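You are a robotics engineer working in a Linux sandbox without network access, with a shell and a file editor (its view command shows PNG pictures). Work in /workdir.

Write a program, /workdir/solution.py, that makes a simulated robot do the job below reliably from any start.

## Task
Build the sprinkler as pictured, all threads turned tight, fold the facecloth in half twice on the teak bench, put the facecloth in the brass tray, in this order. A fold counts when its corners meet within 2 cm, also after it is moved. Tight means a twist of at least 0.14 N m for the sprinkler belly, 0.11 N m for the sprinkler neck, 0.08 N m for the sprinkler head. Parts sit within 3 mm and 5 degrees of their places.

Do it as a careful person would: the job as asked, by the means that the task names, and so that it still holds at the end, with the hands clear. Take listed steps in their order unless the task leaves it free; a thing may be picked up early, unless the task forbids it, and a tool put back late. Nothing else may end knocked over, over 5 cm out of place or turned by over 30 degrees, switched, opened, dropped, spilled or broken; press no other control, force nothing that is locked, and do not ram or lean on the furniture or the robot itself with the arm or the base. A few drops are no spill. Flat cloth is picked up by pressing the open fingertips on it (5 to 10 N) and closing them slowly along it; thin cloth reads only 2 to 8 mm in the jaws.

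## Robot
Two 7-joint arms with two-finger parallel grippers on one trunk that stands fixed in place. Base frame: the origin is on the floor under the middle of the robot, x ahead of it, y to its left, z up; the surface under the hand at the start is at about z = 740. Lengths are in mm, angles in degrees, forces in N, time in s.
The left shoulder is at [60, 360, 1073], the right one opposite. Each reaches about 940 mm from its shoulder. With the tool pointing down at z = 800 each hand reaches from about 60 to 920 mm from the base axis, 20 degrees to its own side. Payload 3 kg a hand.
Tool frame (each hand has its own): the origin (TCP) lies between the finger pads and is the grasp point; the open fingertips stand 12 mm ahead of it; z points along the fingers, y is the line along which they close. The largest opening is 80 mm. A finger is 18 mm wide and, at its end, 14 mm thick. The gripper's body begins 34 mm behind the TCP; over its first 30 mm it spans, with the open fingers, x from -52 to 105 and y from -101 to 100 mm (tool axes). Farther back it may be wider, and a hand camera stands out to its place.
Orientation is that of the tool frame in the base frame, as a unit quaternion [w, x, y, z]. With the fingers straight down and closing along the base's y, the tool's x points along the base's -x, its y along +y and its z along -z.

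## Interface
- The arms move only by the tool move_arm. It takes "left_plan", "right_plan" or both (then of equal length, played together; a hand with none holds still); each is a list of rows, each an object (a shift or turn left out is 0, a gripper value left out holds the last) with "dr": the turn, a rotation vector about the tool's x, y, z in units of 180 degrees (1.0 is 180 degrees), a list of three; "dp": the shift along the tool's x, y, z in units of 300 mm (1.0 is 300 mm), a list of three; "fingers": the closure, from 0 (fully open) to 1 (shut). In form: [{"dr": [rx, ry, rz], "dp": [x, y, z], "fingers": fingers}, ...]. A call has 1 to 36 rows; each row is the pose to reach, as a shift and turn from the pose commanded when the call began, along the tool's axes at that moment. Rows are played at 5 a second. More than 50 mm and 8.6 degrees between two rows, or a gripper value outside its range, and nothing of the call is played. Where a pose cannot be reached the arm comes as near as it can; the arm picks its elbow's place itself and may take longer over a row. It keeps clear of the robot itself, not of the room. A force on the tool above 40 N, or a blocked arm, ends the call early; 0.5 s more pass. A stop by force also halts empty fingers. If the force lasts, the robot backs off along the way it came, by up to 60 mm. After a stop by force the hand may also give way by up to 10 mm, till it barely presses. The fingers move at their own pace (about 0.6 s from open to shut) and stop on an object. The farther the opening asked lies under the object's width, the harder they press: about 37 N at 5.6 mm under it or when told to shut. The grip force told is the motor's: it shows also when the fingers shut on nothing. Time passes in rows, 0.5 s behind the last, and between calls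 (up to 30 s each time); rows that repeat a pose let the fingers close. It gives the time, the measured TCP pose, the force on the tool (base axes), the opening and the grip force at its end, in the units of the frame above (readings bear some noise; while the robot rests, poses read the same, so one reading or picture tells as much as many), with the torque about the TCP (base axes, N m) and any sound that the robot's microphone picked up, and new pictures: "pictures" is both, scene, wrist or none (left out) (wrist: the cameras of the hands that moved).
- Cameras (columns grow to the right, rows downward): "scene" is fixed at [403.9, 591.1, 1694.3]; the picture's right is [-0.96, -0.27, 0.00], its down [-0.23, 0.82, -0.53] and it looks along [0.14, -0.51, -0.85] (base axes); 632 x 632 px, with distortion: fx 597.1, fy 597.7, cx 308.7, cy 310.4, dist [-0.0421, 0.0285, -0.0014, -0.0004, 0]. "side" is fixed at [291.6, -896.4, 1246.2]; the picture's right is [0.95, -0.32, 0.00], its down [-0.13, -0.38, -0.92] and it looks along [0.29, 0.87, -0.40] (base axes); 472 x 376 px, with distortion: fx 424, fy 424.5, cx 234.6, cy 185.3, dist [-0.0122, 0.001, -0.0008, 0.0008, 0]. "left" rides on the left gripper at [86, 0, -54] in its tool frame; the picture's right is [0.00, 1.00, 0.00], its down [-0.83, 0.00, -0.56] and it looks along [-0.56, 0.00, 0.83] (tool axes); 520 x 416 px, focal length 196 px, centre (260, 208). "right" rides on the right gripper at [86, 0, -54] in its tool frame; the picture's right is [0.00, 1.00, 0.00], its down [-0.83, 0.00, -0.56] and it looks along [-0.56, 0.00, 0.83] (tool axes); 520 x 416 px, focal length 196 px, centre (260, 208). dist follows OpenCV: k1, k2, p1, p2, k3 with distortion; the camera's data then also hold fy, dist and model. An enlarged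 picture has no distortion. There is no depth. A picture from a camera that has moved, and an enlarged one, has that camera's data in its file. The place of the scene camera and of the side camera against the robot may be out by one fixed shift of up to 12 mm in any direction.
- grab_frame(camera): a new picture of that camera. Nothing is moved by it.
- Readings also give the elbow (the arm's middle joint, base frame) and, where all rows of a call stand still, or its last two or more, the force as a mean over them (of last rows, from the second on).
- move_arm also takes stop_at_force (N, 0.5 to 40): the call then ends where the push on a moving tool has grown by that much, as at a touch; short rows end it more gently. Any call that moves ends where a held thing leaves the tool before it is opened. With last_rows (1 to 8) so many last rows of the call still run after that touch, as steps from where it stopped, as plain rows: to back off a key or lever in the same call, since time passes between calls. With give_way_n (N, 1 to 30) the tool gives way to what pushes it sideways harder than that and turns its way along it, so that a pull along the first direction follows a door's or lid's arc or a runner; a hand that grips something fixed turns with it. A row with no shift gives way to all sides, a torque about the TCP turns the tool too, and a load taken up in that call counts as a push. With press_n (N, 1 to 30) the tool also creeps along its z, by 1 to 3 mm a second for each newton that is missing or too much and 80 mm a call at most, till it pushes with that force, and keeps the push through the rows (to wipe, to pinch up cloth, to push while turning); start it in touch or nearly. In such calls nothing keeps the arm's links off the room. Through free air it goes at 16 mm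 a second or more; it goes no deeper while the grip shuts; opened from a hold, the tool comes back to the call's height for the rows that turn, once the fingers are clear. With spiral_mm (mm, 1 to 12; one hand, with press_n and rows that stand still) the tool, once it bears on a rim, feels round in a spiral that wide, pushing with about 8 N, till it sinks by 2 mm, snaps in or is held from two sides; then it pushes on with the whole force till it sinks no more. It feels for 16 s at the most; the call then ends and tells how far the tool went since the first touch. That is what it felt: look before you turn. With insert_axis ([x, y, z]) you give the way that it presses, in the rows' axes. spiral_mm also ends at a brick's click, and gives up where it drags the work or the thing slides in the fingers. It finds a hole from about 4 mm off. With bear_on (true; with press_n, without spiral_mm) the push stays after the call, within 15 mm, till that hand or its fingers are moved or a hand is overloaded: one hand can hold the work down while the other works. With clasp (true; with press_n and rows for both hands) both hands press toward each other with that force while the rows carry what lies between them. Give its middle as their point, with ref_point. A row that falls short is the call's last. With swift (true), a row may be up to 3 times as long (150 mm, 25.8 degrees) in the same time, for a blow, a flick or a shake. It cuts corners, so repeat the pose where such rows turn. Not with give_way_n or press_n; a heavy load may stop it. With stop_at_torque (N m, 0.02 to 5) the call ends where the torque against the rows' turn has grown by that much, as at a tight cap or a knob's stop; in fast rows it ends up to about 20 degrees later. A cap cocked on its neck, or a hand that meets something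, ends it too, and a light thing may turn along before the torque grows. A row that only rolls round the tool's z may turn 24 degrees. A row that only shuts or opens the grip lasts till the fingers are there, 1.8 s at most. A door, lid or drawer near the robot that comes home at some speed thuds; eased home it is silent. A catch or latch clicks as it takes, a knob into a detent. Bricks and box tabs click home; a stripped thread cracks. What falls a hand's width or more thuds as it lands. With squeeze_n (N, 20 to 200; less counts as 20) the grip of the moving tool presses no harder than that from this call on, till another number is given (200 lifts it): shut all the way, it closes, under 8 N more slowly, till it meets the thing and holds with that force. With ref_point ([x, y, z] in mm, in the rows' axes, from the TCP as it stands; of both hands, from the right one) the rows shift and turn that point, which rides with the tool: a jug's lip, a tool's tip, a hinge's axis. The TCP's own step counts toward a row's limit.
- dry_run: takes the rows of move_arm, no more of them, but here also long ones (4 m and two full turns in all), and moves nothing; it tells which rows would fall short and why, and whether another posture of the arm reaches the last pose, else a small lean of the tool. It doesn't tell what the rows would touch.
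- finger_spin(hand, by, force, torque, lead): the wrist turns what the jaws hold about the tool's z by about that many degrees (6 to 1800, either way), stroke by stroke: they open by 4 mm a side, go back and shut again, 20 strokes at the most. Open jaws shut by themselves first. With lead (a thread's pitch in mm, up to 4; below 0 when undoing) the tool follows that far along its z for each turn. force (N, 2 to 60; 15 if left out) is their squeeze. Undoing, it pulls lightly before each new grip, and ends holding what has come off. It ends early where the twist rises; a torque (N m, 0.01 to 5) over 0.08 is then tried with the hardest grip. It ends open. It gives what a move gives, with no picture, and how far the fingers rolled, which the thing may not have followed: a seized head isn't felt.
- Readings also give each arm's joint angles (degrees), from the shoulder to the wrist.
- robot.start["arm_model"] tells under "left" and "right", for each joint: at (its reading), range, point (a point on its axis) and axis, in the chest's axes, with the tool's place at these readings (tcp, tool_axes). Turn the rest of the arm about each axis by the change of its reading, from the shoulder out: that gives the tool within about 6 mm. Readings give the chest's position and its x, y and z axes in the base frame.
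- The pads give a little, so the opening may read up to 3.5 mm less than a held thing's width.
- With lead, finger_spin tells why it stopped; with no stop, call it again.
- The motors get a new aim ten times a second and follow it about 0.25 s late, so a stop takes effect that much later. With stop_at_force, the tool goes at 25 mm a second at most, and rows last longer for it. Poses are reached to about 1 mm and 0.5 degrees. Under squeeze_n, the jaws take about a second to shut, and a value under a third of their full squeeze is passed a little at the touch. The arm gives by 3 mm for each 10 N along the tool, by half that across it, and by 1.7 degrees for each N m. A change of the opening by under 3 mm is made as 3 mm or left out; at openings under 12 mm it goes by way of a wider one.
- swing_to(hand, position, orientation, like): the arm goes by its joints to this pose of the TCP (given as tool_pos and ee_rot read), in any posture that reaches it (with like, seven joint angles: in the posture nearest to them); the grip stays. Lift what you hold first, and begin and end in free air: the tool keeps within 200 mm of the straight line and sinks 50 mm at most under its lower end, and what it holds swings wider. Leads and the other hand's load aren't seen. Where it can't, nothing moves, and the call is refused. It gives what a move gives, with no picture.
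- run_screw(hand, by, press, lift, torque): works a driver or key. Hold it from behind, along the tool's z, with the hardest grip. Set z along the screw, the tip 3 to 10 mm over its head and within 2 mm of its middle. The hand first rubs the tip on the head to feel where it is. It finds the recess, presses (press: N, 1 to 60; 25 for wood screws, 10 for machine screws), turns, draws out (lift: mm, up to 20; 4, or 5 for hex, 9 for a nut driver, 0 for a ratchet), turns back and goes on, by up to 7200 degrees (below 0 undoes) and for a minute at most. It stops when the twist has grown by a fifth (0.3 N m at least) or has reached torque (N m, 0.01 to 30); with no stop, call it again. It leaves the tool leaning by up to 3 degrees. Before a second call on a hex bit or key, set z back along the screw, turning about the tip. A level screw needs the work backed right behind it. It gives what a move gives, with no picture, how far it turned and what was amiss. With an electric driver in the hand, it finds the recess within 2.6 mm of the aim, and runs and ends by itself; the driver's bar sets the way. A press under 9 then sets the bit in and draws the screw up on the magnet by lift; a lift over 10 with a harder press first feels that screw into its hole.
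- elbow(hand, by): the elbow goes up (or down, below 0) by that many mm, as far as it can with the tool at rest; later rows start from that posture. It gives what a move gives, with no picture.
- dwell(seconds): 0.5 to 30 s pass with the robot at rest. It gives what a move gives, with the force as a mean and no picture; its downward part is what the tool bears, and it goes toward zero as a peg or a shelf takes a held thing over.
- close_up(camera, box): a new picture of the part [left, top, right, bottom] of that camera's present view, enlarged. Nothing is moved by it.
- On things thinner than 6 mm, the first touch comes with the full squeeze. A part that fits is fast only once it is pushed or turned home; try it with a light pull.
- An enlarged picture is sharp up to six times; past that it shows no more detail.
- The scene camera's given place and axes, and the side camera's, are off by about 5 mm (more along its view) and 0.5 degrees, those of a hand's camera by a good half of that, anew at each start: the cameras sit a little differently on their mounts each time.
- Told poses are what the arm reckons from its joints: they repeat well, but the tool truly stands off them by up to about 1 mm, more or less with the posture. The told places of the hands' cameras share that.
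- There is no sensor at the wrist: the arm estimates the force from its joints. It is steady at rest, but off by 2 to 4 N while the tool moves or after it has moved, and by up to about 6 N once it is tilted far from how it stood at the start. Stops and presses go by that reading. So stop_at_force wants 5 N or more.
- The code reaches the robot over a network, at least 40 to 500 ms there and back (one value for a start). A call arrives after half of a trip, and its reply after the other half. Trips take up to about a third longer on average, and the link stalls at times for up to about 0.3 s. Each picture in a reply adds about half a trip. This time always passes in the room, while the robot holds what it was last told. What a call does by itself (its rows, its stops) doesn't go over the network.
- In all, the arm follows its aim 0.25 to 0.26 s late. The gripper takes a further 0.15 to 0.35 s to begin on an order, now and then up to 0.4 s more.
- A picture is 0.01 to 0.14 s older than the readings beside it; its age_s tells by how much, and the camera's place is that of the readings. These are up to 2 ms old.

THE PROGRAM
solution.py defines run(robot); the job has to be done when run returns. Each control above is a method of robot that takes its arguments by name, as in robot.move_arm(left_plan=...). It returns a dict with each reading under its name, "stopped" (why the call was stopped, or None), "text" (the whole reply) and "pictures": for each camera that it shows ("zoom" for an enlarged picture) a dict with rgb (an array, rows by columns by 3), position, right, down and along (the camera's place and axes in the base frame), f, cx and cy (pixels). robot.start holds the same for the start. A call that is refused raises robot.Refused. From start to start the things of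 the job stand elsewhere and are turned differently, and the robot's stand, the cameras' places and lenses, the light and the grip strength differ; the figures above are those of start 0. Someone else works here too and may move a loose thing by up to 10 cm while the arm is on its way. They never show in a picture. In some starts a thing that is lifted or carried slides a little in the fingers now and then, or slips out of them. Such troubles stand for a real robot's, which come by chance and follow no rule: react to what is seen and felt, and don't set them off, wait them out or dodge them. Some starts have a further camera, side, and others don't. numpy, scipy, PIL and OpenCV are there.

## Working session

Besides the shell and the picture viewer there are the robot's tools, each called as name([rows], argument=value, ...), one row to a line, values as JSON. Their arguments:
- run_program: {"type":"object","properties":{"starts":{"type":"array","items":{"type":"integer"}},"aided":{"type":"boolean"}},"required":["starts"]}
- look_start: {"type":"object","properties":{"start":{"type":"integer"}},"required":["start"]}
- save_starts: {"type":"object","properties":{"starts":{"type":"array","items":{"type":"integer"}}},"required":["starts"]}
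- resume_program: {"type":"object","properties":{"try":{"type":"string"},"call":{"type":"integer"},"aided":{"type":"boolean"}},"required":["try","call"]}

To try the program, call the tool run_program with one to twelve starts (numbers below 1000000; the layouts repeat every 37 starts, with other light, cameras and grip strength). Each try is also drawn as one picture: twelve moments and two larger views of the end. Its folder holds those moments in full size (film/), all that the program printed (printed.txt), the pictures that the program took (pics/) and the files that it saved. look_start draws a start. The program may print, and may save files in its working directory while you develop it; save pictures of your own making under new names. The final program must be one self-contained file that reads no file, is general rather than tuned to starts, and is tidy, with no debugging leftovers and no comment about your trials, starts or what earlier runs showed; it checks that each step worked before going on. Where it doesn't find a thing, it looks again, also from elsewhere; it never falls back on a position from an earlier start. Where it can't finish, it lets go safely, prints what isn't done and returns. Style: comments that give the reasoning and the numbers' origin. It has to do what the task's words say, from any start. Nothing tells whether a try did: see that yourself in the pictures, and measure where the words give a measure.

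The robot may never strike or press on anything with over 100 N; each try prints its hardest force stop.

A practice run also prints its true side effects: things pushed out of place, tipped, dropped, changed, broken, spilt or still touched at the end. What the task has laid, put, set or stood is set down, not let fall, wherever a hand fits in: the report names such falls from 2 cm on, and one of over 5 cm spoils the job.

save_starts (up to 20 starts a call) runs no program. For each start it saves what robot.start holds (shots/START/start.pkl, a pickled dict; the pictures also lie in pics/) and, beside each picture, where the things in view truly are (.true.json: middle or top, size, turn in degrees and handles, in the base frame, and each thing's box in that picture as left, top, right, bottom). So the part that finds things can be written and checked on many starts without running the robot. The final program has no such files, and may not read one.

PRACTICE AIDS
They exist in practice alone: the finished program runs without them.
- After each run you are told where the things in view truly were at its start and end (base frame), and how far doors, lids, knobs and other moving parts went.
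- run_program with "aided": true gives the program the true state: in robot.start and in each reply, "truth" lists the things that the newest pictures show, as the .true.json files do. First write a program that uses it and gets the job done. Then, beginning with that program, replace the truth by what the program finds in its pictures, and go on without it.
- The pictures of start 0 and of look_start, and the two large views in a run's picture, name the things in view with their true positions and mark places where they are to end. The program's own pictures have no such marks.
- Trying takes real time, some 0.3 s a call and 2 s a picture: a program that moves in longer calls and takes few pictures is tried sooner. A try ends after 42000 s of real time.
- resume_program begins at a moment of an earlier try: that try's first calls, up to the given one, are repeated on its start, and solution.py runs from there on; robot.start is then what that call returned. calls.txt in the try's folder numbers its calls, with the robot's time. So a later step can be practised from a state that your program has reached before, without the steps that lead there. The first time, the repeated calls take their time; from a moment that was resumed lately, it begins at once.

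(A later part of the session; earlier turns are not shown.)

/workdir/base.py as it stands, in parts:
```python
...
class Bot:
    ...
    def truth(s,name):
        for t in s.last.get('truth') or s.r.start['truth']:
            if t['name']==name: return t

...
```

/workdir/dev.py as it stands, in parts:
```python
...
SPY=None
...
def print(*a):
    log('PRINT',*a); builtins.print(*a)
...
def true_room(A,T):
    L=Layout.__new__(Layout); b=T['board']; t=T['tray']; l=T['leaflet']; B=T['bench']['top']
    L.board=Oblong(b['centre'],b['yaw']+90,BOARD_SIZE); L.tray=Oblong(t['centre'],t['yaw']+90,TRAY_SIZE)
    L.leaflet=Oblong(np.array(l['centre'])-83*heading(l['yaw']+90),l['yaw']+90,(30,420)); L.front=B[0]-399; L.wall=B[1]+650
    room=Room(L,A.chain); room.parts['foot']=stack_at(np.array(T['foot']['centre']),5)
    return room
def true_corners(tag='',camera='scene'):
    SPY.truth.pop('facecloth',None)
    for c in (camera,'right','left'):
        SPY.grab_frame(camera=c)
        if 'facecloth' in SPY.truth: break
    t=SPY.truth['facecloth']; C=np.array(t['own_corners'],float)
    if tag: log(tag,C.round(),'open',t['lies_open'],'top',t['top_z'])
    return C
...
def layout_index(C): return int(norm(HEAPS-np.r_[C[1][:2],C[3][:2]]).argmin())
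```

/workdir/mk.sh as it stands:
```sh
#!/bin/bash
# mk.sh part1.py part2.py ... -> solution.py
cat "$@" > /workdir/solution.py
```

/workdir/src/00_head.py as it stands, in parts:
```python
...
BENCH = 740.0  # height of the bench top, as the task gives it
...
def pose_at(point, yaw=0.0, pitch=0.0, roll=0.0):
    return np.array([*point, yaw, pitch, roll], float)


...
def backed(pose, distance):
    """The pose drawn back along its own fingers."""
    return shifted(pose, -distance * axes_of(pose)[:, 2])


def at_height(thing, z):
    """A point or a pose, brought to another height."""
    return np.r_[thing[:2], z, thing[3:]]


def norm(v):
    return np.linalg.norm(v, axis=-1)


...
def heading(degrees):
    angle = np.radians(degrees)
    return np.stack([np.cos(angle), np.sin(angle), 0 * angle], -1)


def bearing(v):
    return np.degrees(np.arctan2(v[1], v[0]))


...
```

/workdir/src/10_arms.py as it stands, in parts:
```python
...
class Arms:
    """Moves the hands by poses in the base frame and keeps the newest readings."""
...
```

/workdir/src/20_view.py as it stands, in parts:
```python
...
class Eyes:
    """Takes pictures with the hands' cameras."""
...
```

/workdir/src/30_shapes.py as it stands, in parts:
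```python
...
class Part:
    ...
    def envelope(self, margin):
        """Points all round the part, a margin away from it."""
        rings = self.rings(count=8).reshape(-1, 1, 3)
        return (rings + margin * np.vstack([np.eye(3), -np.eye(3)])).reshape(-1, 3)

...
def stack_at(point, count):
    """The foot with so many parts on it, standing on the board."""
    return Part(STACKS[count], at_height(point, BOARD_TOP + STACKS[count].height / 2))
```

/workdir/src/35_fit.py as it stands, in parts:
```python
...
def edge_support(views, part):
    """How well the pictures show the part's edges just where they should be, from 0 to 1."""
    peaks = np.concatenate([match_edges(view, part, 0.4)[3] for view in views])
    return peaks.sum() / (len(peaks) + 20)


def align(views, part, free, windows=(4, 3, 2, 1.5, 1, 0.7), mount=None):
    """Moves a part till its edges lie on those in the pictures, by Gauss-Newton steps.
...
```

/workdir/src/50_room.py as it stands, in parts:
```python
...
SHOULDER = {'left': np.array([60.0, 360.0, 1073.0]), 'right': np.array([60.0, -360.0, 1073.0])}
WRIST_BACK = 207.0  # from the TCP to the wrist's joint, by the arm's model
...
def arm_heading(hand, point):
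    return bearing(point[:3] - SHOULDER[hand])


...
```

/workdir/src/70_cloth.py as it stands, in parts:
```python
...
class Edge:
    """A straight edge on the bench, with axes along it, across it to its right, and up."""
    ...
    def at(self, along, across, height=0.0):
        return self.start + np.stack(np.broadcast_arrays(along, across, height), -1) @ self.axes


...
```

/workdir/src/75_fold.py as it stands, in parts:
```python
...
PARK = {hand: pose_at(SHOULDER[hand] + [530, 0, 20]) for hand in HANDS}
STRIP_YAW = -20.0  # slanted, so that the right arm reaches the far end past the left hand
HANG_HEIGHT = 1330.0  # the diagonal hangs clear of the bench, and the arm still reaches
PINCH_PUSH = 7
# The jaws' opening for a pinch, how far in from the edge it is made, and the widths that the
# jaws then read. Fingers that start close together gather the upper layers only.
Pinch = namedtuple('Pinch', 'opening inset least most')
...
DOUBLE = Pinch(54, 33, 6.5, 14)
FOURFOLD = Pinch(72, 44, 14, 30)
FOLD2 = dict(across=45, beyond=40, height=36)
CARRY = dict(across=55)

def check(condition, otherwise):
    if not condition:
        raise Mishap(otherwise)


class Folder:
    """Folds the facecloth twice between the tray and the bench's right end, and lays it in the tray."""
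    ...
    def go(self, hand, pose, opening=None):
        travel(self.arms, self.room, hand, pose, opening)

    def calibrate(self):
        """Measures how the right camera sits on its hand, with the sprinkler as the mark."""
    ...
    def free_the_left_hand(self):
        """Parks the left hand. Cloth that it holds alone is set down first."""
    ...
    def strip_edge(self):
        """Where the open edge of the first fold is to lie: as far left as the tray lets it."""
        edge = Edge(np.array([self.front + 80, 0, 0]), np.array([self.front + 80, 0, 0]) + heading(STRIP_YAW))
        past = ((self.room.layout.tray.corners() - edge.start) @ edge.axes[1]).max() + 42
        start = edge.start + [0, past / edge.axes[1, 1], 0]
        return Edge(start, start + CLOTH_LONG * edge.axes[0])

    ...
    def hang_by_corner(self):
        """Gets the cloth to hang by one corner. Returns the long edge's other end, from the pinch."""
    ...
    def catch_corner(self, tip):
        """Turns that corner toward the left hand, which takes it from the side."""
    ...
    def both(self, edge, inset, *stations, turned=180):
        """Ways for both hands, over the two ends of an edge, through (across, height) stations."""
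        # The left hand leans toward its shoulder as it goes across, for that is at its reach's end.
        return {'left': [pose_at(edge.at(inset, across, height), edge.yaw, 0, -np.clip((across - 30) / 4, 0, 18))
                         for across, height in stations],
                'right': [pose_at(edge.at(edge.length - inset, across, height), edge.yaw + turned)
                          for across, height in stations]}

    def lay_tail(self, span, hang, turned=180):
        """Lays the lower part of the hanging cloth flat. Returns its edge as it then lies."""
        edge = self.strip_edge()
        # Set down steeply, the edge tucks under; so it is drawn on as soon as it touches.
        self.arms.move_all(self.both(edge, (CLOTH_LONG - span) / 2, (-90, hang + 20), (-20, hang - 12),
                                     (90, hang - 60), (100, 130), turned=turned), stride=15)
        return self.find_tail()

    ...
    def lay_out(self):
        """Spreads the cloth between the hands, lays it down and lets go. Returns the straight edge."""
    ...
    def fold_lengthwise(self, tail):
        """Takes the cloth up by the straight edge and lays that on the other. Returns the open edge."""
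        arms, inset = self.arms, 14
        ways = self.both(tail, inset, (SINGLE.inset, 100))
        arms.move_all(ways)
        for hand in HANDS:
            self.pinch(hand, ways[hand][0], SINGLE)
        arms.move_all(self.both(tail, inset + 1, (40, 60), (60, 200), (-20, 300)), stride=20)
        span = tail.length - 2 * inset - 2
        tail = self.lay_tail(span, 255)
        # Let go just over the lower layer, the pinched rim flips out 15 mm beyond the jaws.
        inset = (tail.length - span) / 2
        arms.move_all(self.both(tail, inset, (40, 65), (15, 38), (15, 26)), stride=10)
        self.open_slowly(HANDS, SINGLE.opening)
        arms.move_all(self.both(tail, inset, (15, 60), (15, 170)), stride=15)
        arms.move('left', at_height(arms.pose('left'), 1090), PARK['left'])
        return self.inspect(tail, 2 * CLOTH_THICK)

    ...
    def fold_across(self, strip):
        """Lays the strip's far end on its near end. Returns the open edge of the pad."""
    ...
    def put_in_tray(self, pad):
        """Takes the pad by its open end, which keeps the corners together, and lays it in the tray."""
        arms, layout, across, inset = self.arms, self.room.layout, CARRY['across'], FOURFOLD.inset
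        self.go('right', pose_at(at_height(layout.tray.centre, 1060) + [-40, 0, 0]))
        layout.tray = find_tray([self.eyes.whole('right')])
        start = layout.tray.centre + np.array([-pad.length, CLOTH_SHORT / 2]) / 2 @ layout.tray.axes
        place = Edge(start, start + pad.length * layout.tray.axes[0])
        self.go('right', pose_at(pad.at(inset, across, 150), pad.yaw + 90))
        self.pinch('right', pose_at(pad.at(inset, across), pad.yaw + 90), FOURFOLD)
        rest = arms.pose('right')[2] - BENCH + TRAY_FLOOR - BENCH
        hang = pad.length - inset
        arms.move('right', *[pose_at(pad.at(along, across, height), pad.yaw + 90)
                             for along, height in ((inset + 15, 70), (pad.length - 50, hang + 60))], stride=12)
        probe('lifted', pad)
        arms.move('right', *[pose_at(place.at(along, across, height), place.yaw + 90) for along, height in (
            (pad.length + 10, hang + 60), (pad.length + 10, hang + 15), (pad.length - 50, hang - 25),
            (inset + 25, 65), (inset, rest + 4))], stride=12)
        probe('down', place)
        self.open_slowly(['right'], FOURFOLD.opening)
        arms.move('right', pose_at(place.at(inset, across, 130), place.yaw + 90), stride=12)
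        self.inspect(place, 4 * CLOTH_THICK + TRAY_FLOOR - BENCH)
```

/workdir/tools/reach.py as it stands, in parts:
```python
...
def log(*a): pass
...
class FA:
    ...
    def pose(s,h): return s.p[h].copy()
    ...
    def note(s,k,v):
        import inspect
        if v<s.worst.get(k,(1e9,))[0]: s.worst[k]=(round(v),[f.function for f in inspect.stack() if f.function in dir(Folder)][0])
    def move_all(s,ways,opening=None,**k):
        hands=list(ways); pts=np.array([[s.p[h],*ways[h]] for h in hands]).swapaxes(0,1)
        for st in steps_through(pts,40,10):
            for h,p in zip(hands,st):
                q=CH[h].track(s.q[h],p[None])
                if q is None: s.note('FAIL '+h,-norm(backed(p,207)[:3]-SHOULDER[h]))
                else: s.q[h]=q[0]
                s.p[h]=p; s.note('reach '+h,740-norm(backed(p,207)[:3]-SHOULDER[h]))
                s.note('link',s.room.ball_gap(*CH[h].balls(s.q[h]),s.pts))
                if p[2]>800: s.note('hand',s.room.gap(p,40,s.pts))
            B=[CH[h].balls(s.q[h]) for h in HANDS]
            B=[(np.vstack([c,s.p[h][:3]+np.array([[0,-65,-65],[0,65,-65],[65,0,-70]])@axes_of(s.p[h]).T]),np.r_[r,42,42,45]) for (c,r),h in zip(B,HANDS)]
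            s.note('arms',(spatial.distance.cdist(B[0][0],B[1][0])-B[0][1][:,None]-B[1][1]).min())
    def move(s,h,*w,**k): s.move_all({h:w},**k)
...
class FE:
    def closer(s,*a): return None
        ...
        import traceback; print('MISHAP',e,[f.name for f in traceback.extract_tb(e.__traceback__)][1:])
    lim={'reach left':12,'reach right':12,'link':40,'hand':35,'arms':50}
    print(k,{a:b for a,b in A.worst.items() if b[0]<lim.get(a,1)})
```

```bash
cd /workdir && sed -i "s/\[f.function for f in inspect.stack() if f.function in dir(Folder)\]\[0\]/([f.function for f in inspect.stack(0) if f.function in dir(Folder) and f.function!='go']+['hang'])[0]/" tools/reach.py && time python3 tools/reach.py 180 2>&1 | cut -c1-200 | sed "s/'//g"
```

```text
0 {reach right: (-35, lay_tail)}
1 {reach right: (-55, lay_tail)}
2 {reach right: (-37, lay_tail)}
3 {reach left: (11, fold_lengthwise), arms: (33, fold_lengthwise), reach right: (-29, lay_tail)}
4 {reach left: (6, fold_lengthwise), arms: (-14, fold_lengthwise)}
5 {}
6 {arms: (29, fold_lengthwise)}
7 {reach right: (-40, lay_tail)}
8 {arms: (45, fold_lengthwise)}
9 {hand: (33, lay_tail), arms: (42, fold_lengthwise), reach right: (-83, lay_tail), FAIL right: (-823, lay_tail)}
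10 {hand: (29, lay_tail), arms: (42, fold_lengthwise)}
MISHAP there was no clear way [put_in_tray, go, travel]
11 {arms: (28, fold_lengthwise)}
12 {arms: (1, fold_lengthwise)}
13 {reach right: (4, lay_tail)}
14 {arms: (45, fold_lengthwise)}
15 {}
MISHAP there was no clear way [put_in_tray, go, travel]
16 {arms: (39, fold_lengthwise)}
17 {}
18 {arms: (43, fold_lengthwise)}
19 {hand: (28, lay_tail), reach right: (-45, lay_tail)}
20 {}
21 {reach right: (-16, lay_tail)}
22 {reach left: (9, fold_lengthwise), arms: (43, fold_lengthwise), reach right: (-82, lay_tail), FAIL right: (-822, lay_tail)}
23 {}
24 {reach left: (-13, fold_lengthwise), arms: (23, fold_lengthwise), reach right: (-78, lay_tail), FAIL right: (-818, lay_tail)}
MISHAP there was no clear way [put_in_tray, go, travel]
25 {arms: (-7, fold_lengthwise), FAIL right: (-311, fold_across)}
26 {}
27 {reach right: (-1, lay_tail)}
28 {reach left: (-24, fold_lengthwise), arms: (15, fold_lengthwise), reach right: (-77, lay_tail), FAIL right: (-817, lay_tail)}
29 {reach right: (-47, lay_tail)}
30 {hand: (34, lay_tail)}
31 {reach right: (-40, lay_tail)}
MISHAP there was no clear way [put_in_tray, go, travel]
32 {arms: (37, fold_lengthwise)}
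33 {reach right: (-45, lay_tail)}
34 {arms: (31, fold_lengthwise)}
35 {reach right: (-56, lay_tail)}
36 {reach right: (-39, lay_tail)}
real	0m18.478s
user	0m18.599s
sys	0m0.076s
```

```bash
cd /workdir && python3 - <<'E'
s=open('src/75_fold.py').read()
s=s.replace('''def check(condition''','''def leaned(hand, pose):
    """The pose, leant toward the shoulder by as much as the arm needs to reach it."""
    away = heading(arm_heading(hand, pose) - pose[3])
    for lean in range(0, 32, 2):
        leaning = pose + lean * np.r_[0, 0, 0, 0, -away[0], away[1]]
        if norm(backed(leaning, WRIST_BACK)[:3] - SHOULDER[hand]) < FULL_STRETCH:
            break
    return leaning


def check(condition''')
s=s.replace("PINCH_PUSH = 7\n","FULL_STRETCH = 770.0  # from shoulder to wrist with the fingers down; dry runs fall short at 800\nPINCH_PUSH = 7\n")
a=s.index("        # The left hand leans toward"); b=s.index("    def lay_tail")
s=s[:a]+'''        return {hand: [leaned(hand, pose_at(edge.at(along, *station), edge.yaw + turn)) for station in stations]
                for hand, along, turn in (('left', inset, 0), ('right', edge.length - inset, turned))}

'''+s[b:]
a=s.index("        edge = Edge(np.array([self.front + 80"); b=s.index("        past = (")
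s=s[:a]+'''        start = np.array([max(self.front + 80, 370), 0, 0])  # nearer, the right arm is too bent
        edge = Edge(start, start + heading(STRIP_YAW))
'''+s[b:]
s=s.replace("        arms.move('left', at_height(arms.pose('left'), 1090), PARK['left'])","        arms.move('left', pose_at(tail.at(inset, -170, 330), tail.yaw), PARK['left'])")
s=s.replace("        self.go('right', pose_at(at_height(layout.tray.centre, 1060) + [-40, 0, 0]))","        self.go('right', pose_at(at_height(layout.tray.centre, 1060) + [0, -80, 0], 70))")
open('src/75_fold.py','w').write(s)
s=open('tools/reach.py').read()
s=s.replace("740-norm","800-norm").replace("'reach left':12,'reach right':12","'reach left':20,'reach right':20")
s=s.replace("+['hang'])[0])","+['hang'])[0],*s.p['left'][:3].round().astype(int).tolist(),*s.p['right'][:3].round().astype(int).tolist())")
open('tools/reach.py','w').write(s)
E
python3 tools/reach.py 180 2>&1 | cut -c1-200 | sed "s/'//g" | grep -v "{}"
```

```text
4 {arms: (24, fold_lengthwise, 391, -235, 1040, 736, -360, 1040)}
10 {hand: (28, lay_tail, 403, -137, 999, 748, -263, 999)}
12 {arms: (37, fold_lengthwise, 391, -219, 1040, 736, -345, 1040)}
19 {hand: (30, lay_tail, 435, -114, 983, 780, -239, 983)}
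24 {arms: (38, lay_tail, 456, -273, 962, 803, -399, 962)}
25 {arms: (32, fold_lengthwise, 391, -221, 1040, 736, -346, 1040)}
28 {arms: (31, fold_lengthwise, 478, -229, 1015, 823, -354, 1015)}
30 {hand: (34, lay_tail, 403, -16, 999, 748, -142, 999)}
```

```bash
cd /workdir && cat > ef.py <<'E'
def probe(tag,o):
    if tag in('tail','piece') and 'facecloth' in SPY.truth: C=np.array(SPY.truth['facecloth']['own_corners'],float)
    else:
        try: C=true_corners('','left' if tag=='catch' else 'right')
        except KeyError: return
    if tag=='catch': k=norm(C-o[:3]).argmin(); log('   T catch',k,(C[k]-o[:3]).round()); return
    d=spatial.distance.squareform(spatial.distance.pdist(C[:,:2])); t=SPY.truth['facecloth']
    log('   T',tag,((C-o.start)@o.axes.T).round(),'e1',d[0,1].round(),d[2,3].round(),'max',d.max().round(),'open',t['lies_open'],'top',t['top_z']-BENCH)
def dev_folder(R):
    A=Arms(R); E=Eyes(A); T=dict(R.truth)
    if 'leaflet' not in T: T['leaflet']=dict(centre=[T['board']['centre'][0]+400,T['board']['centre'][1],0],yaw=-90)
    room=true_room(A,T); foot=room.parts['foot']=stack_at(np.array(T['foot']['centre']),0)
    views=[]; spot=at_height(foot.centre+[-60,150,0],1040); b=bearing(foot.centre-spot)
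    for d in (-25,25):
        A.move('left',pose_at(spot,b+d)); views.append(E.closer('left',foot.envelope(18)))
    m=np.zeros(6); align(views,foot,(0,0,0,0),(12,8,6,4,3,2,1.5,1,0.7,0.7),m); E.mount['left']=m
    log('mount left',m[:3],np.degrees(m[3:]),edge_support(views,foot))
    return Folder(A,E,room)
def attempts(F,n):
    for F.attempt in range(n):
        try:
            F.free_the_left_hand()
            if not F.calibrated: F.calibrate()
            F.catch_corner(F.hang_by_corner())
            strip=F.fold_lengthwise(F.lay_out())
            F.put_in_tray(F.fold_across(strip)); return
        except Mishap as m: print('Facecloth:',m)
E
cat > e10.py <<'E'
STARTS=[28,5,10,11,23,35,25,3,24,34,12,16]
TURNED=180
@guarded
def run(R):
    global TURNED,DOUBLE,FOURFOLD
    i=STARTS.index(layout_index(true_corners()))
    TURNED=0 if i in(5,11) else 180
    FOLD2['across']=(35,52,70)[i%3]; DOUBLE=Pinch(*[(54,33),(54,26)][i//3%2],3,16)
    CARRY['across']=(45,70)[i//6]; FOURFOLD=Pinch(*[(72,44),(80,48)][i%2],3,30)
    log('V',TURNED,FOLD2,DOUBLE,CARRY,FOURFOLD)
    attempts(dev_folder(R),2)
E
./mk.sh src/*.py dev.py ef.py e10.py && python3 -c "import solution"
```

```text
(no output)
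```

run_program(starts=[28,5,10,11,23,35,25,3,24,34,12,16], aided=true)

```text
start 28: the program ran to its end; ended at 191 s after 80 calls; force stops 0; side effects: face towel is still touched; picture: runs/032_start28/film.png
truly, at the start (base frame, mm): sprinkler foot middle [608.0, 149.0, 769.0], turned -88.0 degrees; sieve thimble middle [441.0, 326.0, 752.0], turned 93.0 degrees; petal collar middle [500.0, 202.0, 755.0], turned 129.0 degrees; sprinkler belly middle [706.0, 241.0, 776.0], turned -84.0 degrees; sprinkler neck middle [602.0, 255.0, 761.0], turned 78.0 degrees; sprinkler head middle [527.0, 62.0, 753.0], turned 100.0 degrees; facecloth middle [663.0, -466.0, 762.0], its own corners [[642.0, -361.0, 770.0], [731.0, -375.0, 743.0], [721.0, -416.0, 749.0], [546.0, -491.0, 748.0]], 26% lying open; teak bench top [783.0, 78.0, 740.0], turned -90.0 degrees; towel tray top [603.0, -103.0, 744.0], turned -104.0 degrees; sprinkler board middle [586.0, 211.0, 745.0], turned -88.0 degrees; brass tray middle [603.0, -103.0, 749.0], turned -104.0 degrees; sprinkler leaflet middle [904.0, 132.0, 873.0], turned -94.0 degrees
truly, at the end (base frame, mm): sprinkler foot middle [608.0, 149.0, 769.0], turned -88.0 degrees; sieve thimble middle [441.0, 326.0, 752.0], turned 93.0 degrees; petal collar middle [500.0, 202.0, 755.0], turned 129.0 degrees; sprinkler belly middle [706.0, 241.0, 776.0], turned -84.0 degrees; sprinkler neck middle [602.0, 255.0, 761.0], turned 78.0 degrees; sprinkler head middle [527.0, 62.0, 753.0], turned 100.0 degrees; facecloth middle [714.0, -401.0, 758.0], its own corners [[753.0, -333.0, 765.0], [695.0, -403.0, 793.0], [620.0, -427.0, 744.0], [573.0, -377.0, 747.0]], 24% lying open; teak bench top [783.0, 78.0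, 740.0], turned -90.0 degrees; towel tray top [599.0, -110.0, 744.0], turned -103.0 degrees; brass tray middle [599.0, -110.0, 749.0], turned -103.0 degrees; sprinkler board middle [586.0, 211.0, 745.0], turned -88.0 degrees
Facecloth: a pinch did not take the cloth as meant
Facecloth: it did not hang with a corner to catch

start 5: the program ran to its end; ended at 130 s after 71 calls; force stops 0; side effects: none; picture: runs/032_start5/film.png
truly, at the start (base frame, mm): sprinkler foot middle [505.0, 362.0, 769.0], turned -36.0 degrees; sieve thimble middle [390.0, 397.0, 762.0], turned -58.0 degrees; petal collar middle [365.0, 320.0, 755.0], turned 34.0 degrees; sprinkler belly middle [569.0, 269.0, 776.0], turned 14.0 degrees; sprinkler neck middle [384.0, 253.0, 761.0], turned 13.0 degrees; sprinkler head middle [302.0, 299.0, 763.0], turned -170.0 degrees; facecloth middle [597.0, -373.0, 760.0], its own corners [[558.0, -281.0, 775.0], [651.0, -269.0, 743.0], [641.0, -330.0, 765.0], [481.0, -411.0, 747.0]], 30% lying open; teak bench top [633.0, 178.0, 740.0], turned -90.0 degrees; towel tray top [452.0, 57.0, 744.0], turned -87.0 degrees; sprinkler leaflet middle [764.0, 133.0, 873.0], turned -81.0 degrees; sprinkler board middle [438.0, 307.0, 745.0], turned -90.0 degrees; brass tray middle [452.0, 57.0, 749.0], turned -87.0 degrees
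truly, at the end (base frame, mm): sprinkler foot middle [505.0, 362.0, 769.0], turned -36.0 degrees; sieve thimble middle [390.0, 397.0, 762.0], turned -58.0 degrees; petal collar middle [365.0, 320.0, 755.0], turned 34.0 degrees; sprinkler belly middle [569.0, 269.0, 776.0], turned 14.0 degrees; sprinkler neck middle [384.0, 253.0, 761.0], turned 13.0 degrees; sprinkler head middle [302.0, 299.0, 763.0], turned -170.0 degrees; facecloth middle [545.0, -241.0, 746.0], its own corners [[767.0, -232.0, 745.0], [725.0, -291.0, 761.0], [360.0, -163.0, 750.0], [409.0, -63.0, 743.0]], 68% lying open; teak bench top [633.0, 178.0, 740.0], turned -90.0 degrees; towel tray top [452.0, 57.0, 744.0], turned -87.0 degrees; sprinkler board middle [438.0, 307.0, 745.0], turned -90.0 degrees; sprinkler leaflet middle [764.0, 133.0, 873.0], turned -81.0 degrees; brass tray middle [452.0, 57.0, 749.0], turned -87.0 degrees
Facecloth: a pinch did not take the cloth as meant
Facecloth: there was no clear way

start 10: the program ran to its end; ended at 171 s after 91 calls; force stops 0; side effects: face towel is still touched; picture: runs/032_start10/film.png
truly, at the start (base frame, mm): sprinkler foot middle [508.0, 195.0, 769.0], turned -90.0 degrees; sieve thimble middle [374.0, 358.0, 762.0], turned 14.0 degrees; petal collar middle [423.0, 178.0, 755.0], turned 12.0 degrees; sprinkler belly middle [605.0, 258.0, 776.0], turned 52.0 degrees; sprinkler neck middle [510.0, 294.0, 761.0], turned -36.0 degrees; sprinkler head middle [374.0, 280.0, 763.0], turned -147.0 degrees; facecloth middle [660.0, -343.0, 761.0], its own corners [[595.0, -261.0, 769.0], [679.0, -233.0, 743.0], [692.0, -277.0, 746.0], [563.0, -405.0, 745.0]], 27% lying open; teak bench top [683.0, 128.0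, 740.0], turned -90.0 degrees; towel tray top [525.0, -38.0, 744.0], turned -89.0 degrees; sprinkler board middle [488.0, 257.0, 745.0], turned -90.0 degrees; brass tray middle [525.0, -38.0, 749.0], turned -89.0 degrees; sprinkler leaflet middle [797.0, 40.0, 873.0], turned -95.0 degrees
truly, at the end (base frame, mm): sprinkler foot middle [508.0, 195.0, 769.0], turned -90.0 degrees; sieve thimble middle [374.0, 358.0, 762.0], turned 14.0 degrees; petal collar middle [423.0, 178.0, 755.0], turned 12.0 degrees; sprinkler belly middle [605.0, 258.0, 776.0], turned 52.0 degrees; sprinkler neck middle [510.0, 294.0, 761.0], turned -36.0 degrees; sprinkler head middle [374.0, 280.0, 763.0], turned -147.0 degrees; facecloth middle [499.0, -343.0, 792.0], its own corners [[651.0, -291.0, 745.0], [686.0, -423.0, 849.0], [370.0, -317.0, 743.0], [292.0, -252.0, 764.0]], 29% lying open; teak bench top [683.0, 128.0, 740.0], turned -90.0 degrees; towel tray top [525.0, -38.0, 744.0], turned -89.0 degrees; brass tray middle [525.0, -38.0, 749.0], turned -89.0 degrees
Facecloth: the left hand did not catch the corner alone
Facecloth: its edge did not come to lie straight

start 11: the program ran to its end; ended at 172 s after 90 calls; force stops 0; side effects: face towel is still touched; picture: runs/032_start11/film.png
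truly, at the start (base frame, mm): sprinkler foot middle [416.0, 247.0, 769.0], turned 89.0 degrees; sieve thimble middle [275.0, 377.0, 749.0], turned 77.0 degrees; petal collar middle [345.0, 300.0, 755.0], turned 78.0 degrees; sprinkler belly middle [560.0, 372.0, 776.0], turned 62.0 degrees; sprinkler neck middle [486.0, 349.0, 761.0], turned 49.0 degrees; sprinkler head middle [248.0, 256.0, 753.0], turned -29.0 degrees; facecloth middle [504.0, -325.0, 761.0], its own corners [[499.0, -218.0, 770.0], [587.0, -252.0, 743.0], [562.0, -296.0, 749.0], [380.0, -331.0, 747.0]], 26% lying open; teak bench top [633.0, 178.0, 740.0], turned -90.0 degrees; towel tray top [452.0, -3.0, 744.0], turned -86.0 degrees; sprinkler board middle [438.0, 307.0, 745.0], turned -90.0 degrees; sprinkler leaflet middle [791.0, 184.0, 873.0], turned -91.0 degrees; brass tray middle [452.0, -3.0, 749.0], turned -86.0 degrees
truly, at the end (base frame, mm): sprinkler foot middle [416.0, 247.0, 769.0], turned 89.0 degrees; sieve thimble middle [275.0, 377.0, 749.0], turned 77.0 degrees; petal collar middle [345.0, 300.0, 755.0], turned 78.0 degrees; sprinkler belly middle [560.0, 372.0, 776.0], turned 62.0 degrees; sprinkler neck middle [486.0, 349.0, 761.0], turned 49.0 degrees; sprinkler head middle [248.0, 256.0, 753.0], turned -29.0 degrees; facecloth middle [543.0, -290.0, 746.0], its own corners [[744.0, -265.0, 741.0], [706.0, -405.0, 752.0], [333.0, -289.0, 752.0], [396.0, -123.0, 743.0]], 62% lying open; teak bench top [633.0, 178.0, 740.0], turned -90.0 degrees; towel tray top [452.0, -2.0, 744.0], turned -86.0 degrees; hand wheel middle [808.0, -62.0, 457.0], turned -90.0 degrees; sprinkler leaflet middle [791.0, 184.0, 873.0], turned -91.0 degrees; sprinkler board middle [438.0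, 307.0, 745.0], turned -90.0 degrees; brass tray middle [452.0, -2.0, 749.0], turned -86.0 degrees; spindle board middle [818.0, -12.0, 469.0], turned -90.0 degrees; crossbar middle [913.0, -12.0, 457.0], turned -90.0 degrees
Facecloth: a pinch did not take the cloth as meant
Facecloth: a pinch did not take the cloth as meant

start 23: the program ran to its end; ended at 271 s after 128 calls; force stops 0; side effects: none; picture: runs/032_start23/film.png
truly, at the start (base frame, mm): sprinkler foot middle [429.0, 280.0, 769.0], turned 86.0 degrees; sieve thimble middle [283.0, 267.0, 749.0], turned -78.0 degrees; petal collar middle [375.0, 349.0, 755.0], turned -92.0 degrees; sprinkler belly middle [530.0, 311.0, 776.0], turned -92.0 degrees; sprinkler neck middle [407.0, 398.0, 761.0], turned -53.0 degrees; sprinkler head middle [310.0, 507.0, 753.0], turned -9.0 degrees; facecloth middle [564.0, -273.0, 761.0], its own corners [[520.0, -177.0, 775.0], [616.0, -169.0, 743.0], [592.0, -229.0, 766.0], [452.0, -315.0, 747.0]], 29% lying open; teak bench top [633.0, 228.0, 740.0], turned -90.0 degrees; towel tray top [411.0, 95.0, 744.0], turned -89.0 degrees; sprinkler board middle [445.0, 356.0, 745.0], turned -89.0 degrees; brass tray middle [411.0, 95.0, 749.0], turned -89.0 degrees; sprinkler leaflet middle [757.0, 225.0, 873.0], turned -90.0 degrees
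truly, at the end (base frame, mm): sprinkler foot middle [429.0, 280.0, 769.0], turned 86.0 degrees; sieve thimble middle [283.0, 267.0, 749.0], turned -78.0 degrees; petal collar middle [375.0, 349.0, 755.0], turned -92.0 degrees; sprinkler belly middle [530.0, 311.0, 776.0], turned -92.0 degrees; sprinkler neck middle [407.0, 398.0, 761.0], turned -53.0 degrees; sprinkler head middle [310.0, 507.0, 753.0], turned -9.0 degrees; facecloth middle [411.0, 112.0, 757.0], its own corners [[278.0, 151.0, 750.0], [466.0, 196.0, 766.0], [305.0, 155.0, 747.0], [291.0, 156.0, 747.0]], 29% lying open; teak bench top [633.0, 228.0, 740.0], turned -90.0 degrees; towel tray top [411.0, 95.0, 744.0], turned -89.0 degrees; brass tray middle [411.0, 95.0, 749.0], turned -89.0 degrees; sprinkler board middle [445.0, 356.0, 745.0], turned -89.0 degrees; sprinkler leaflet middle [757.0, 225.0, 873.0], turned -90.0 degrees

start 35: the program ran to its end; ended at 166 s after 107 calls; force stops 0; side effects: face towel is still touched; picture: runs/032_start35/film.png
truly, at the start (base frame, mm): sprinkler foot middle [517.0, 328.0, 769.0], turned 78.0 degrees; sieve thimble middle [376.0, 404.0, 749.0], turned -92.0 degrees; petal collar middle [401.0, 474.0, 751.0], turned 124.0 degrees; sprinkler belly middle [641.0, 440.0, 776.0], turned 64.0 degrees; sprinkler neck middle [656.0, 350.0, 761.0], turned 32.0 degrees; sprinkler head middle [542.0, 511.0, 753.0], turned -156.0 degrees; facecloth middle [706.0, -310.0, 762.0], its own corners [[689.0, -210.0, 770.0], [774.0, -217.0, 743.0], [768.0, -267.0, 745.0], [584.0, -333.0, 749.0]], 27% lying open; teak bench top [733.0, 228.0, 740.0], turned -90.0 degrees; towel tray top [529.0, 85.0, 744.0], turned -83.0 degrees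; sprinkler board middle [538.0, 357.0, 745.0], turned -90.0 degrees; brass tray middle [529.0, 85.0, 749.0], turned -83.0 degrees; sprinkler leaflet middle [846.0, 201.0, 873.0], turned -85.0 degrees
truly, at the end (base frame, mm): sprinkler foot middle [517.0, 328.0, 769.0], turned 78.0 degrees; sieve thimble middle [376.0, 404.0, 749.0], turned -92.0 degrees; petal collar middle [401.0, 474.0, 751.0], turned 124.0 degrees; sprinkler belly middle [641.0, 440.0, 776.0], turned 64.0 degrees; sprinkler neck middle [656.0, 350.0, 761.0], turned 32.0 degrees; sprinkler head middle [542.0, 511.0, 753.0], turned -156.0 degrees; facecloth middle [551.0, -244.0, 1085.0], its own corners [[545.0, -213.0, 1062.0], [535.0, -233.0, 1310.0], [456.0, -285.0, 986.0], [617.0, -222.0, 859.0]], 15% lying open; teak bench top [733.0, 228.0, 740.0], turned -90.0 degrees; towel tray top [529.0, 85.0, 744.0], turned -83.0 degrees; brass tray middle [529.0, 85.0, 749.0], turned -83.0 degrees
Facecloth: the left hand did not catch the corner alone
Facecloth: the left hand did not catch the corner alone

start 25: the program ran to its end; ended at 65 s after 31 calls; force stops 0; side effects: none; picture: runs/032_start25/film.png
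truly, at the start (base frame, mm): sprinkler foot middle [484.0, 198.0, 769.0], turned -126.0 degrees; sieve thimble middle [329.0, 326.0, 762.0], turned -64.0 degrees; petal collar middle [319.0, 159.0, 755.0], turned 60.0 degrees; sprinkler belly middle [508.0, 325.0, 786.0], turned -86.0 degrees; sprinkler neck middle [432.0, 328.0, 761.0], turned -98.0 degrees; sprinkler head middle [343.0, 236.0, 763.0], turned -142.0 degrees; facecloth middle [603.0, -352.0, 760.0], its own corners [[580.0, -253.0, 772.0], [670.0, -261.0, 743.0], [661.0, -296.0, 749.0], [484.0, -370.0, 751.0]], 28% lying open; teak bench top [633.0, 128.0, 740.0], turned -90.0 degrees; towel tray top [448.0, -40.0, 744.0], turned -74.0 degrees; sprinkler leaflet middle [780.0, 196.0, 873.0], turned -76.0 degrees; sprinkler board middle [412.0, 263.0, 745.0], turned -86.0 degrees; brass tray middle [448.0, -40.0, 749.0], turned -74.0 degrees
truly, at the end (base frame, mm): sprinkler foot middle [484.0, 198.0, 769.0], turned -126.0 degrees; sieve thimble middle [329.0, 326.0, 762.0], turned -64.0 degrees; petal collar middle [319.0, 159.0, 755.0], turned 60.0 degrees; sprinkler belly middle [508.0, 325.0, 786.0], turned -86.0 degrees; sprinkler neck middle [432.0, 328.0, 761.0], turned -98.0 degrees; sprinkler head middle [343.0, 236.0, 763.0], turned -142.0 degrees; facecloth middle [608.0, -330.0, 760.0], its own corners [[626.0, -225.0, 743.0], [619.0, -223.0, 743.0], [738.0, -308.0, 779.0], [499.0, -400.0, 772.0]], 27% lying open; teak bench top [633.0, 128.0, 740.0], turned -90.0 degrees; towel tray top [448.0, -40.0, 744.0], turned -74.0 degrees; sprinkler leaflet middle [780.0, 196.0, 873.0], turned -76.0 degrees; sprinkler board middle [412.0, 263.0, 745.0], turned -86.0 degrees
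Facecloth: a pinch did not take the cloth as meant
Facecloth: stopped in row 7 (right hand): the held thing left the tool; the commanded pose is now the measured one

start 3: the program ran to its end; ended at 182 s after 104 calls; force stops 0; side effects: towel tray is still touched; face towel is still touched; picture: runs/032_start3/film.png
truly, at the start (base frame, mm): sprinkler foot middle [574.0, 222.0, 769.0], turned 83.0 degrees; sieve thimble middle [436.0, 353.0, 762.0], turned -24.0 degrees; petal collar middle [395.0, 175.0, 751.0], turned -55.0 degrees; sprinkler belly middle [660.0, 301.0, 776.0], turned -102.0 degrees; sprinkler neck middle [514.0, 320.0, 761.0], turned -154.0 degrees; sprinkler head middle [405.0, 266.0, 763.0], turned -143.0 degrees; facecloth middle [720.0, -393.0, 761.0], its own corners [[650.0, -307.0, 765.0], [737.0, -280.0, 743.0], [749.0, -327.0, 748.0], [624.0, -464.0, 745.0]], 27% lying open; teak bench top [733.0, 128.0, 740.0], turned -90.0 degrees; towel tray top [544.0, -35.0, 744.0], turned -72.0 degrees; sprinkler board middle [550.0, 270.0, 745.0], turned -89.0 degrees; brass tray middle [544.0, -35.0, 749.0], turned -72.0 degrees; sprinkler leaflet middle [862.0, 198.0, 873.0], turned -86.0 degrees
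truly, at the end (base frame, mm): sprinkler foot middle [574.0, 222.0, 769.0], turned 83.0 degrees; sieve thimble middle [436.0, 353.0, 762.0], turned -24.0 degrees; petal collar middle [395.0, 175.0, 751.0], turned -55.0 degrees; sprinkler belly middle [660.0, 301.0, 776.0], turned -102.0 degrees; sprinkler neck middle [514.0, 320.0, 761.0], turned -154.0 degrees; sprinkler head middle [405.0, 266.0, 763.0], turned -143.0 degrees; facecloth middle [582.0, -338.0, 745.0], its own corners [[800.0, -327.0, 745.0], [770.0, -385.0, 758.0], [408.0, -241.0, 749.0], [437.0, -188.0, 762.0]], 64% lying open; teak bench top [733.0, 128.0, 740.0], turned -90.0 degrees; towel tray top [542.0, -40.0, 744.0], turned -72.0 degrees; brass tray middle [542.0, -40.0, 749.0], turned -72.0 degrees
Facecloth: the left hand did not catch the corner alone
Facecloth: a pinch did not take the cloth as meant

start 24: the program ran to its end; ended at 276 s after 136 calls; force stops 0; side effects: towel tray was pushed out of place; face towel is still touched; picture: runs/032_start24/film.png
truly, at the start (base frame, mm): sprinkler foot middle [603.0, 161.0, 769.0], turned -86.0 degrees; sieve thimble middle [473.0, 315.0, 762.0], turned 81.0 degrees; petal collar middle [520.0, 194.0, 755.0], turned -91.0 degrees; sprinkler belly middle [699.0, 233.0, 776.0], turned 47.0 degrees; sprinkler neck middle [575.0, 251.0, 761.0], turned 111.0 degrees; sprinkler head middle [452.0, 208.0, 763.0], turned 163.0 degrees; facecloth middle [718.0, -418.0, 760.0], its own corners [[652.0, -339.0, 772.0], [733.0, -302.0, 743.0], [764.0, -351.0, 743.0], [622.0, -501.0, 749.0]], 29% lying open; teak bench top [783.0, 78.0, 740.0], turned -90.0 degrees; towel tray top [585.0, -97.0, 744.0],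 turned -110.0 degrees; sprinkler board middle [579.0, 222.0, 745.0], turned -86.0 degrees; sprinkler leaflet middle [929.0, 87.0, 873.0], turned -89.0 degrees; brass tray middle [585.0, -97.0, 749.0], turned -110.0 degrees
truly, at the end (base frame, mm): sprinkler foot middle [603.0, 161.0, 769.0], turned -86.0 degrees; sieve thimble middle [473.0, 315.0, 762.0], turned 81.0 degrees; petal collar middle [520.0, 194.0, 755.0], turned -91.0 degrees; sprinkler belly middle [699.0, 233.0, 776.0], turned 47.0 degrees; sprinkler neck middle [575.0, 251.0, 761.0], turned 111.0 degrees; sprinkler head middle [452.0, 208.0, 763.0], turned 163.0 degrees; facecloth middle [633.0, -340.0, 777.0], its own corners [[790.0, -442.0, 842.0], [852.0, -331.0, 752.0], [507.0, -185.0, 747.0], [432.0, -305.0, 875.0]], 57% lying open; teak bench top [783.0, 78.0, 740.0], turned -90.0 degrees; towel tray top [474.0, -71.0, 744.0], turned -126.0 degrees; brass tray middle [474.0, -71.0, 749.0], turned -126.0 degrees
Facecloth: a pinch did not take the cloth as meant
Facecloth: its edge did not come to lie straight

start 34: the program ran to its end; ended at 105 s after 40 calls; force stops 0; side effects: face towel is still touched; picture: runs/032_start34/film.png
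truly, at the start (base frame, mm): sprinkler foot middle [470.0, 163.0, 769.0], turned -2.0 degrees; sieve thimble middle [416.0, 244.0, 762.0], turned -71.0 degrees; petal collar middle [442.0, 318.0, 754.0], turned 23.0 degrees; sprinkler belly middle [590.0, 237.0, 776.0], turned 0.0 degrees; sprinkler neck middle [493.0, 244.0, 761.0], turned -150.0 degrees; sprinkler head middle [575.0, 334.0, 752.0], turned -1.0 degrees; facecloth middle [683.0, -428.0, 761.0], its own corners [[614.0, -324.0, 756.0], [735.0, -326.0, 743.0], [727.0, -366.0, 748.0], [571.0, -472.0, 752.0]], 27% lying open; teak bench top [683.0, 78.0, 740.0], turned -90.0 degrees; towel tray top [500.0, -78.0, 744.0], turned -110.0 degrees; sprinkler leaflet middle [797.0, 102.0, 873.0], turned -90.0 degrees; sprinkler board middle [496.0, 206.0, 745.0], turned -89.0 degrees; brass tray middle [500.0, -78.0, 749.0], turned -110.0 degrees
truly, at the end (base frame, mm): sprinkler foot middle [470.0, 163.0, 769.0], turned -2.0 degrees; sieve thimble middle [416.0, 244.0, 762.0], turned -71.0 degrees; petal collar middle [442.0, 318.0, 754.0], turned 23.0 degrees; sprinkler belly middle [590.0, 237.0, 776.0], turned 0.0 degrees; sprinkler neck middle [493.0, 244.0, 761.0], turned -150.0 degrees; sprinkler head middle [575.0, 334.0, 752.0], turned -1.0 degrees; facecloth middle [559.0, -414.0, 756.0], its own corners [[647.0, -448.0, 763.0], [669.0, -391.0, 744.0], [411.0, -434.0, 743.0], [424.0, -440.0, 764.0]], 33% lying open; teak bench top [683.0, 78.0, 740.0], turned -90.0 degrees; towel tray top [500.0, -78.0, 744.0], turned -110.0 degrees; brass tray middle [500.0, -78.0, 749.0], turned -110.0 degrees; sprinkler board middle [496.0, 206.0, 745.0], turned -89.0 degrees; sprinkler leaflet middle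 [797.0, 102.0, 873.0], turned -90.0 degrees
Facecloth: stopped in row 11 (right hand): the held thing left the tool; the commanded pose is now the measured one
Facecloth: it did not hang with a corner to catch

start 12: the program ran to its end; ended at 126 s after 57 calls; force stops 0; side effects: face towel is still touched; picture: runs/032_start12/film.png
truly, at the start (base frame, mm): sprinkler foot middle [460.0, 154.0, 769.0], turned 162.0 degrees; sieve thimble middle [349.0, 272.0, 762.0], turned -113.0 degrees; petal collar middle [545.0, 327.0, 750.0], turned 149.0 degrees; sprinkler belly middle [597.0, 175.0, 776.0], turned 95.0 degrees; sprinkler neck middle [449.0, 240.0, 761.0], turned -167.0 degrees; sprinkler head middle [343.0, 118.0, 763.0], turned 119.0 degrees; facecloth middle [591.0, -431.0, 761.0], its own corners [[513.0, -338.0, 764.0], [612.0, -318.0, 743.0], [612.0, -373.0, 750.0], [495.0, -483.0, 743.0]], 28% lying open; teak bench top [683.0, 78.0, 740.0], turned -90.0 degrees; towel tray top [496.0, -64.0, 744.0], turned -81.0 degrees; sprinkler board middle [488.0, 207.0, 745.0], turned -90.0 degrees; brass tray middle [496.0, -64.0, 749.0], turned -81.0 degrees; sprinkler leaflet middle [827.0, 47.0, 873.0], turned -98.0 degrees
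truly, at the end (base frame, mm): sprinkler foot middle [460.0, 154.0, 769.0], turned 162.0 degrees; sieve thimble middle [349.0, 272.0, 762.0], turned -113.0 degrees; petal collar middle [545.0, 327.0, 750.0], turned 149.0 degrees; sprinkler belly middle [597.0, 175.0, 776.0], turned 95.0 degrees; sprinkler neck middle [449.0, 240.0, 761.0], turned -167.0 degrees; sprinkler head middle [343.0, 118.0, 763.0], turned 119.0 degrees; facecloth middle [481.0, -410.0, 1080.0], its own corners [[473.0, -480.0, 1088.0], [483.0, -406.0, 1316.0], [453.0, -327.0, 954.0], [490.0, -450.0, 849.0]], 13% lying open; teak bench top [683.0, 78.0, 740.0], turned -90.0 degrees; towel tray top [496.0, -64.0, 744.0], turned -81.0 degrees; brass tray middle [496.0, -64.0, 749.0], turned -81.0 degrees
Facecloth: stopped in row 3 (right hand): the held thing left the tool; the commanded pose is now the measured one
Facecloth: the left hand did not catch the corner alone

start 16: the program ran to its end; ended at 173 s after 92 calls; force stops 0; side effects: face towel is still touched; picture: runs/032_start16/film.png
truly, at the start (base frame, mm): sprinkler foot middle [445.0, 194.0, 769.0], turned -90.0 degrees; sieve thimble middle [354.0, 310.0, 762.0], turned -123.0 degrees; petal collar middle [349.0, 164.0, 755.0], turned -148.0 degrees; sprinkler belly middle [471.0, 320.0, 776.0], turned 66.0 degrees; sprinkler neck middle [515.0, 213.0, 765.0], turned -154.0 degrees; sprinkler head middle [278.0, 408.0, 753.0], turned 52.0 degrees; facecloth middle [566.0, -425.0, 760.0], its own corners [[510.0, -325.0, 763.0], [603.0, -316.0, 743.0], [597.0, -358.0, 751.0], [468.0, -459.0, 743.0]], 28% lying open; teak bench top [633.0, 128.0, 740.0], turned -90.0 degrees; towel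 tray top [457.0, -3.0, 744.0], turned -95.0 degrees; sprinkler leaflet middle [772.0, 159.0, 873.0], turned -100.0 degrees; brass tray middle [457.0, -3.0, 749.0], turned -95.0 degrees; sprinkler board middle [424.0, 256.0, 745.0], turned -90.0 degrees
truly, at the end (base frame, mm): sprinkler foot middle [445.0, 194.0, 769.0], turned -90.0 degrees; sieve thimble middle [354.0, 310.0, 762.0], turned -123.0 degrees; petal collar middle [349.0, 164.0, 755.0], turned -148.0 degrees; sprinkler belly middle [471.0, 320.0, 776.0], turned 66.0 degrees; sprinkler neck middle [515.0, 213.0, 765.0], turned -154.0 degrees; sprinkler head middle [278.0, 408.0, 753.0], turned 52.0 degrees; facecloth middle [497.0, -323.0, 798.0], its own corners [[664.0, -307.0, 745.0], [701.0, -388.0, 855.0], [377.0, -261.0, 779.0], [274.0, -278.0, 743.0]], 31% lying open; teak bench top [633.0, 128.0, 740.0], turned -90.0 degrees; towel tray top [457.0, -3.0, 744.0], turned -95.0 degrees; brass tray middle [457.0, -3.0, 749.0], turned -95.0 degrees
Facecloth: its edge did not come to lie straight
Facecloth: its edge did not come to lie straight
```

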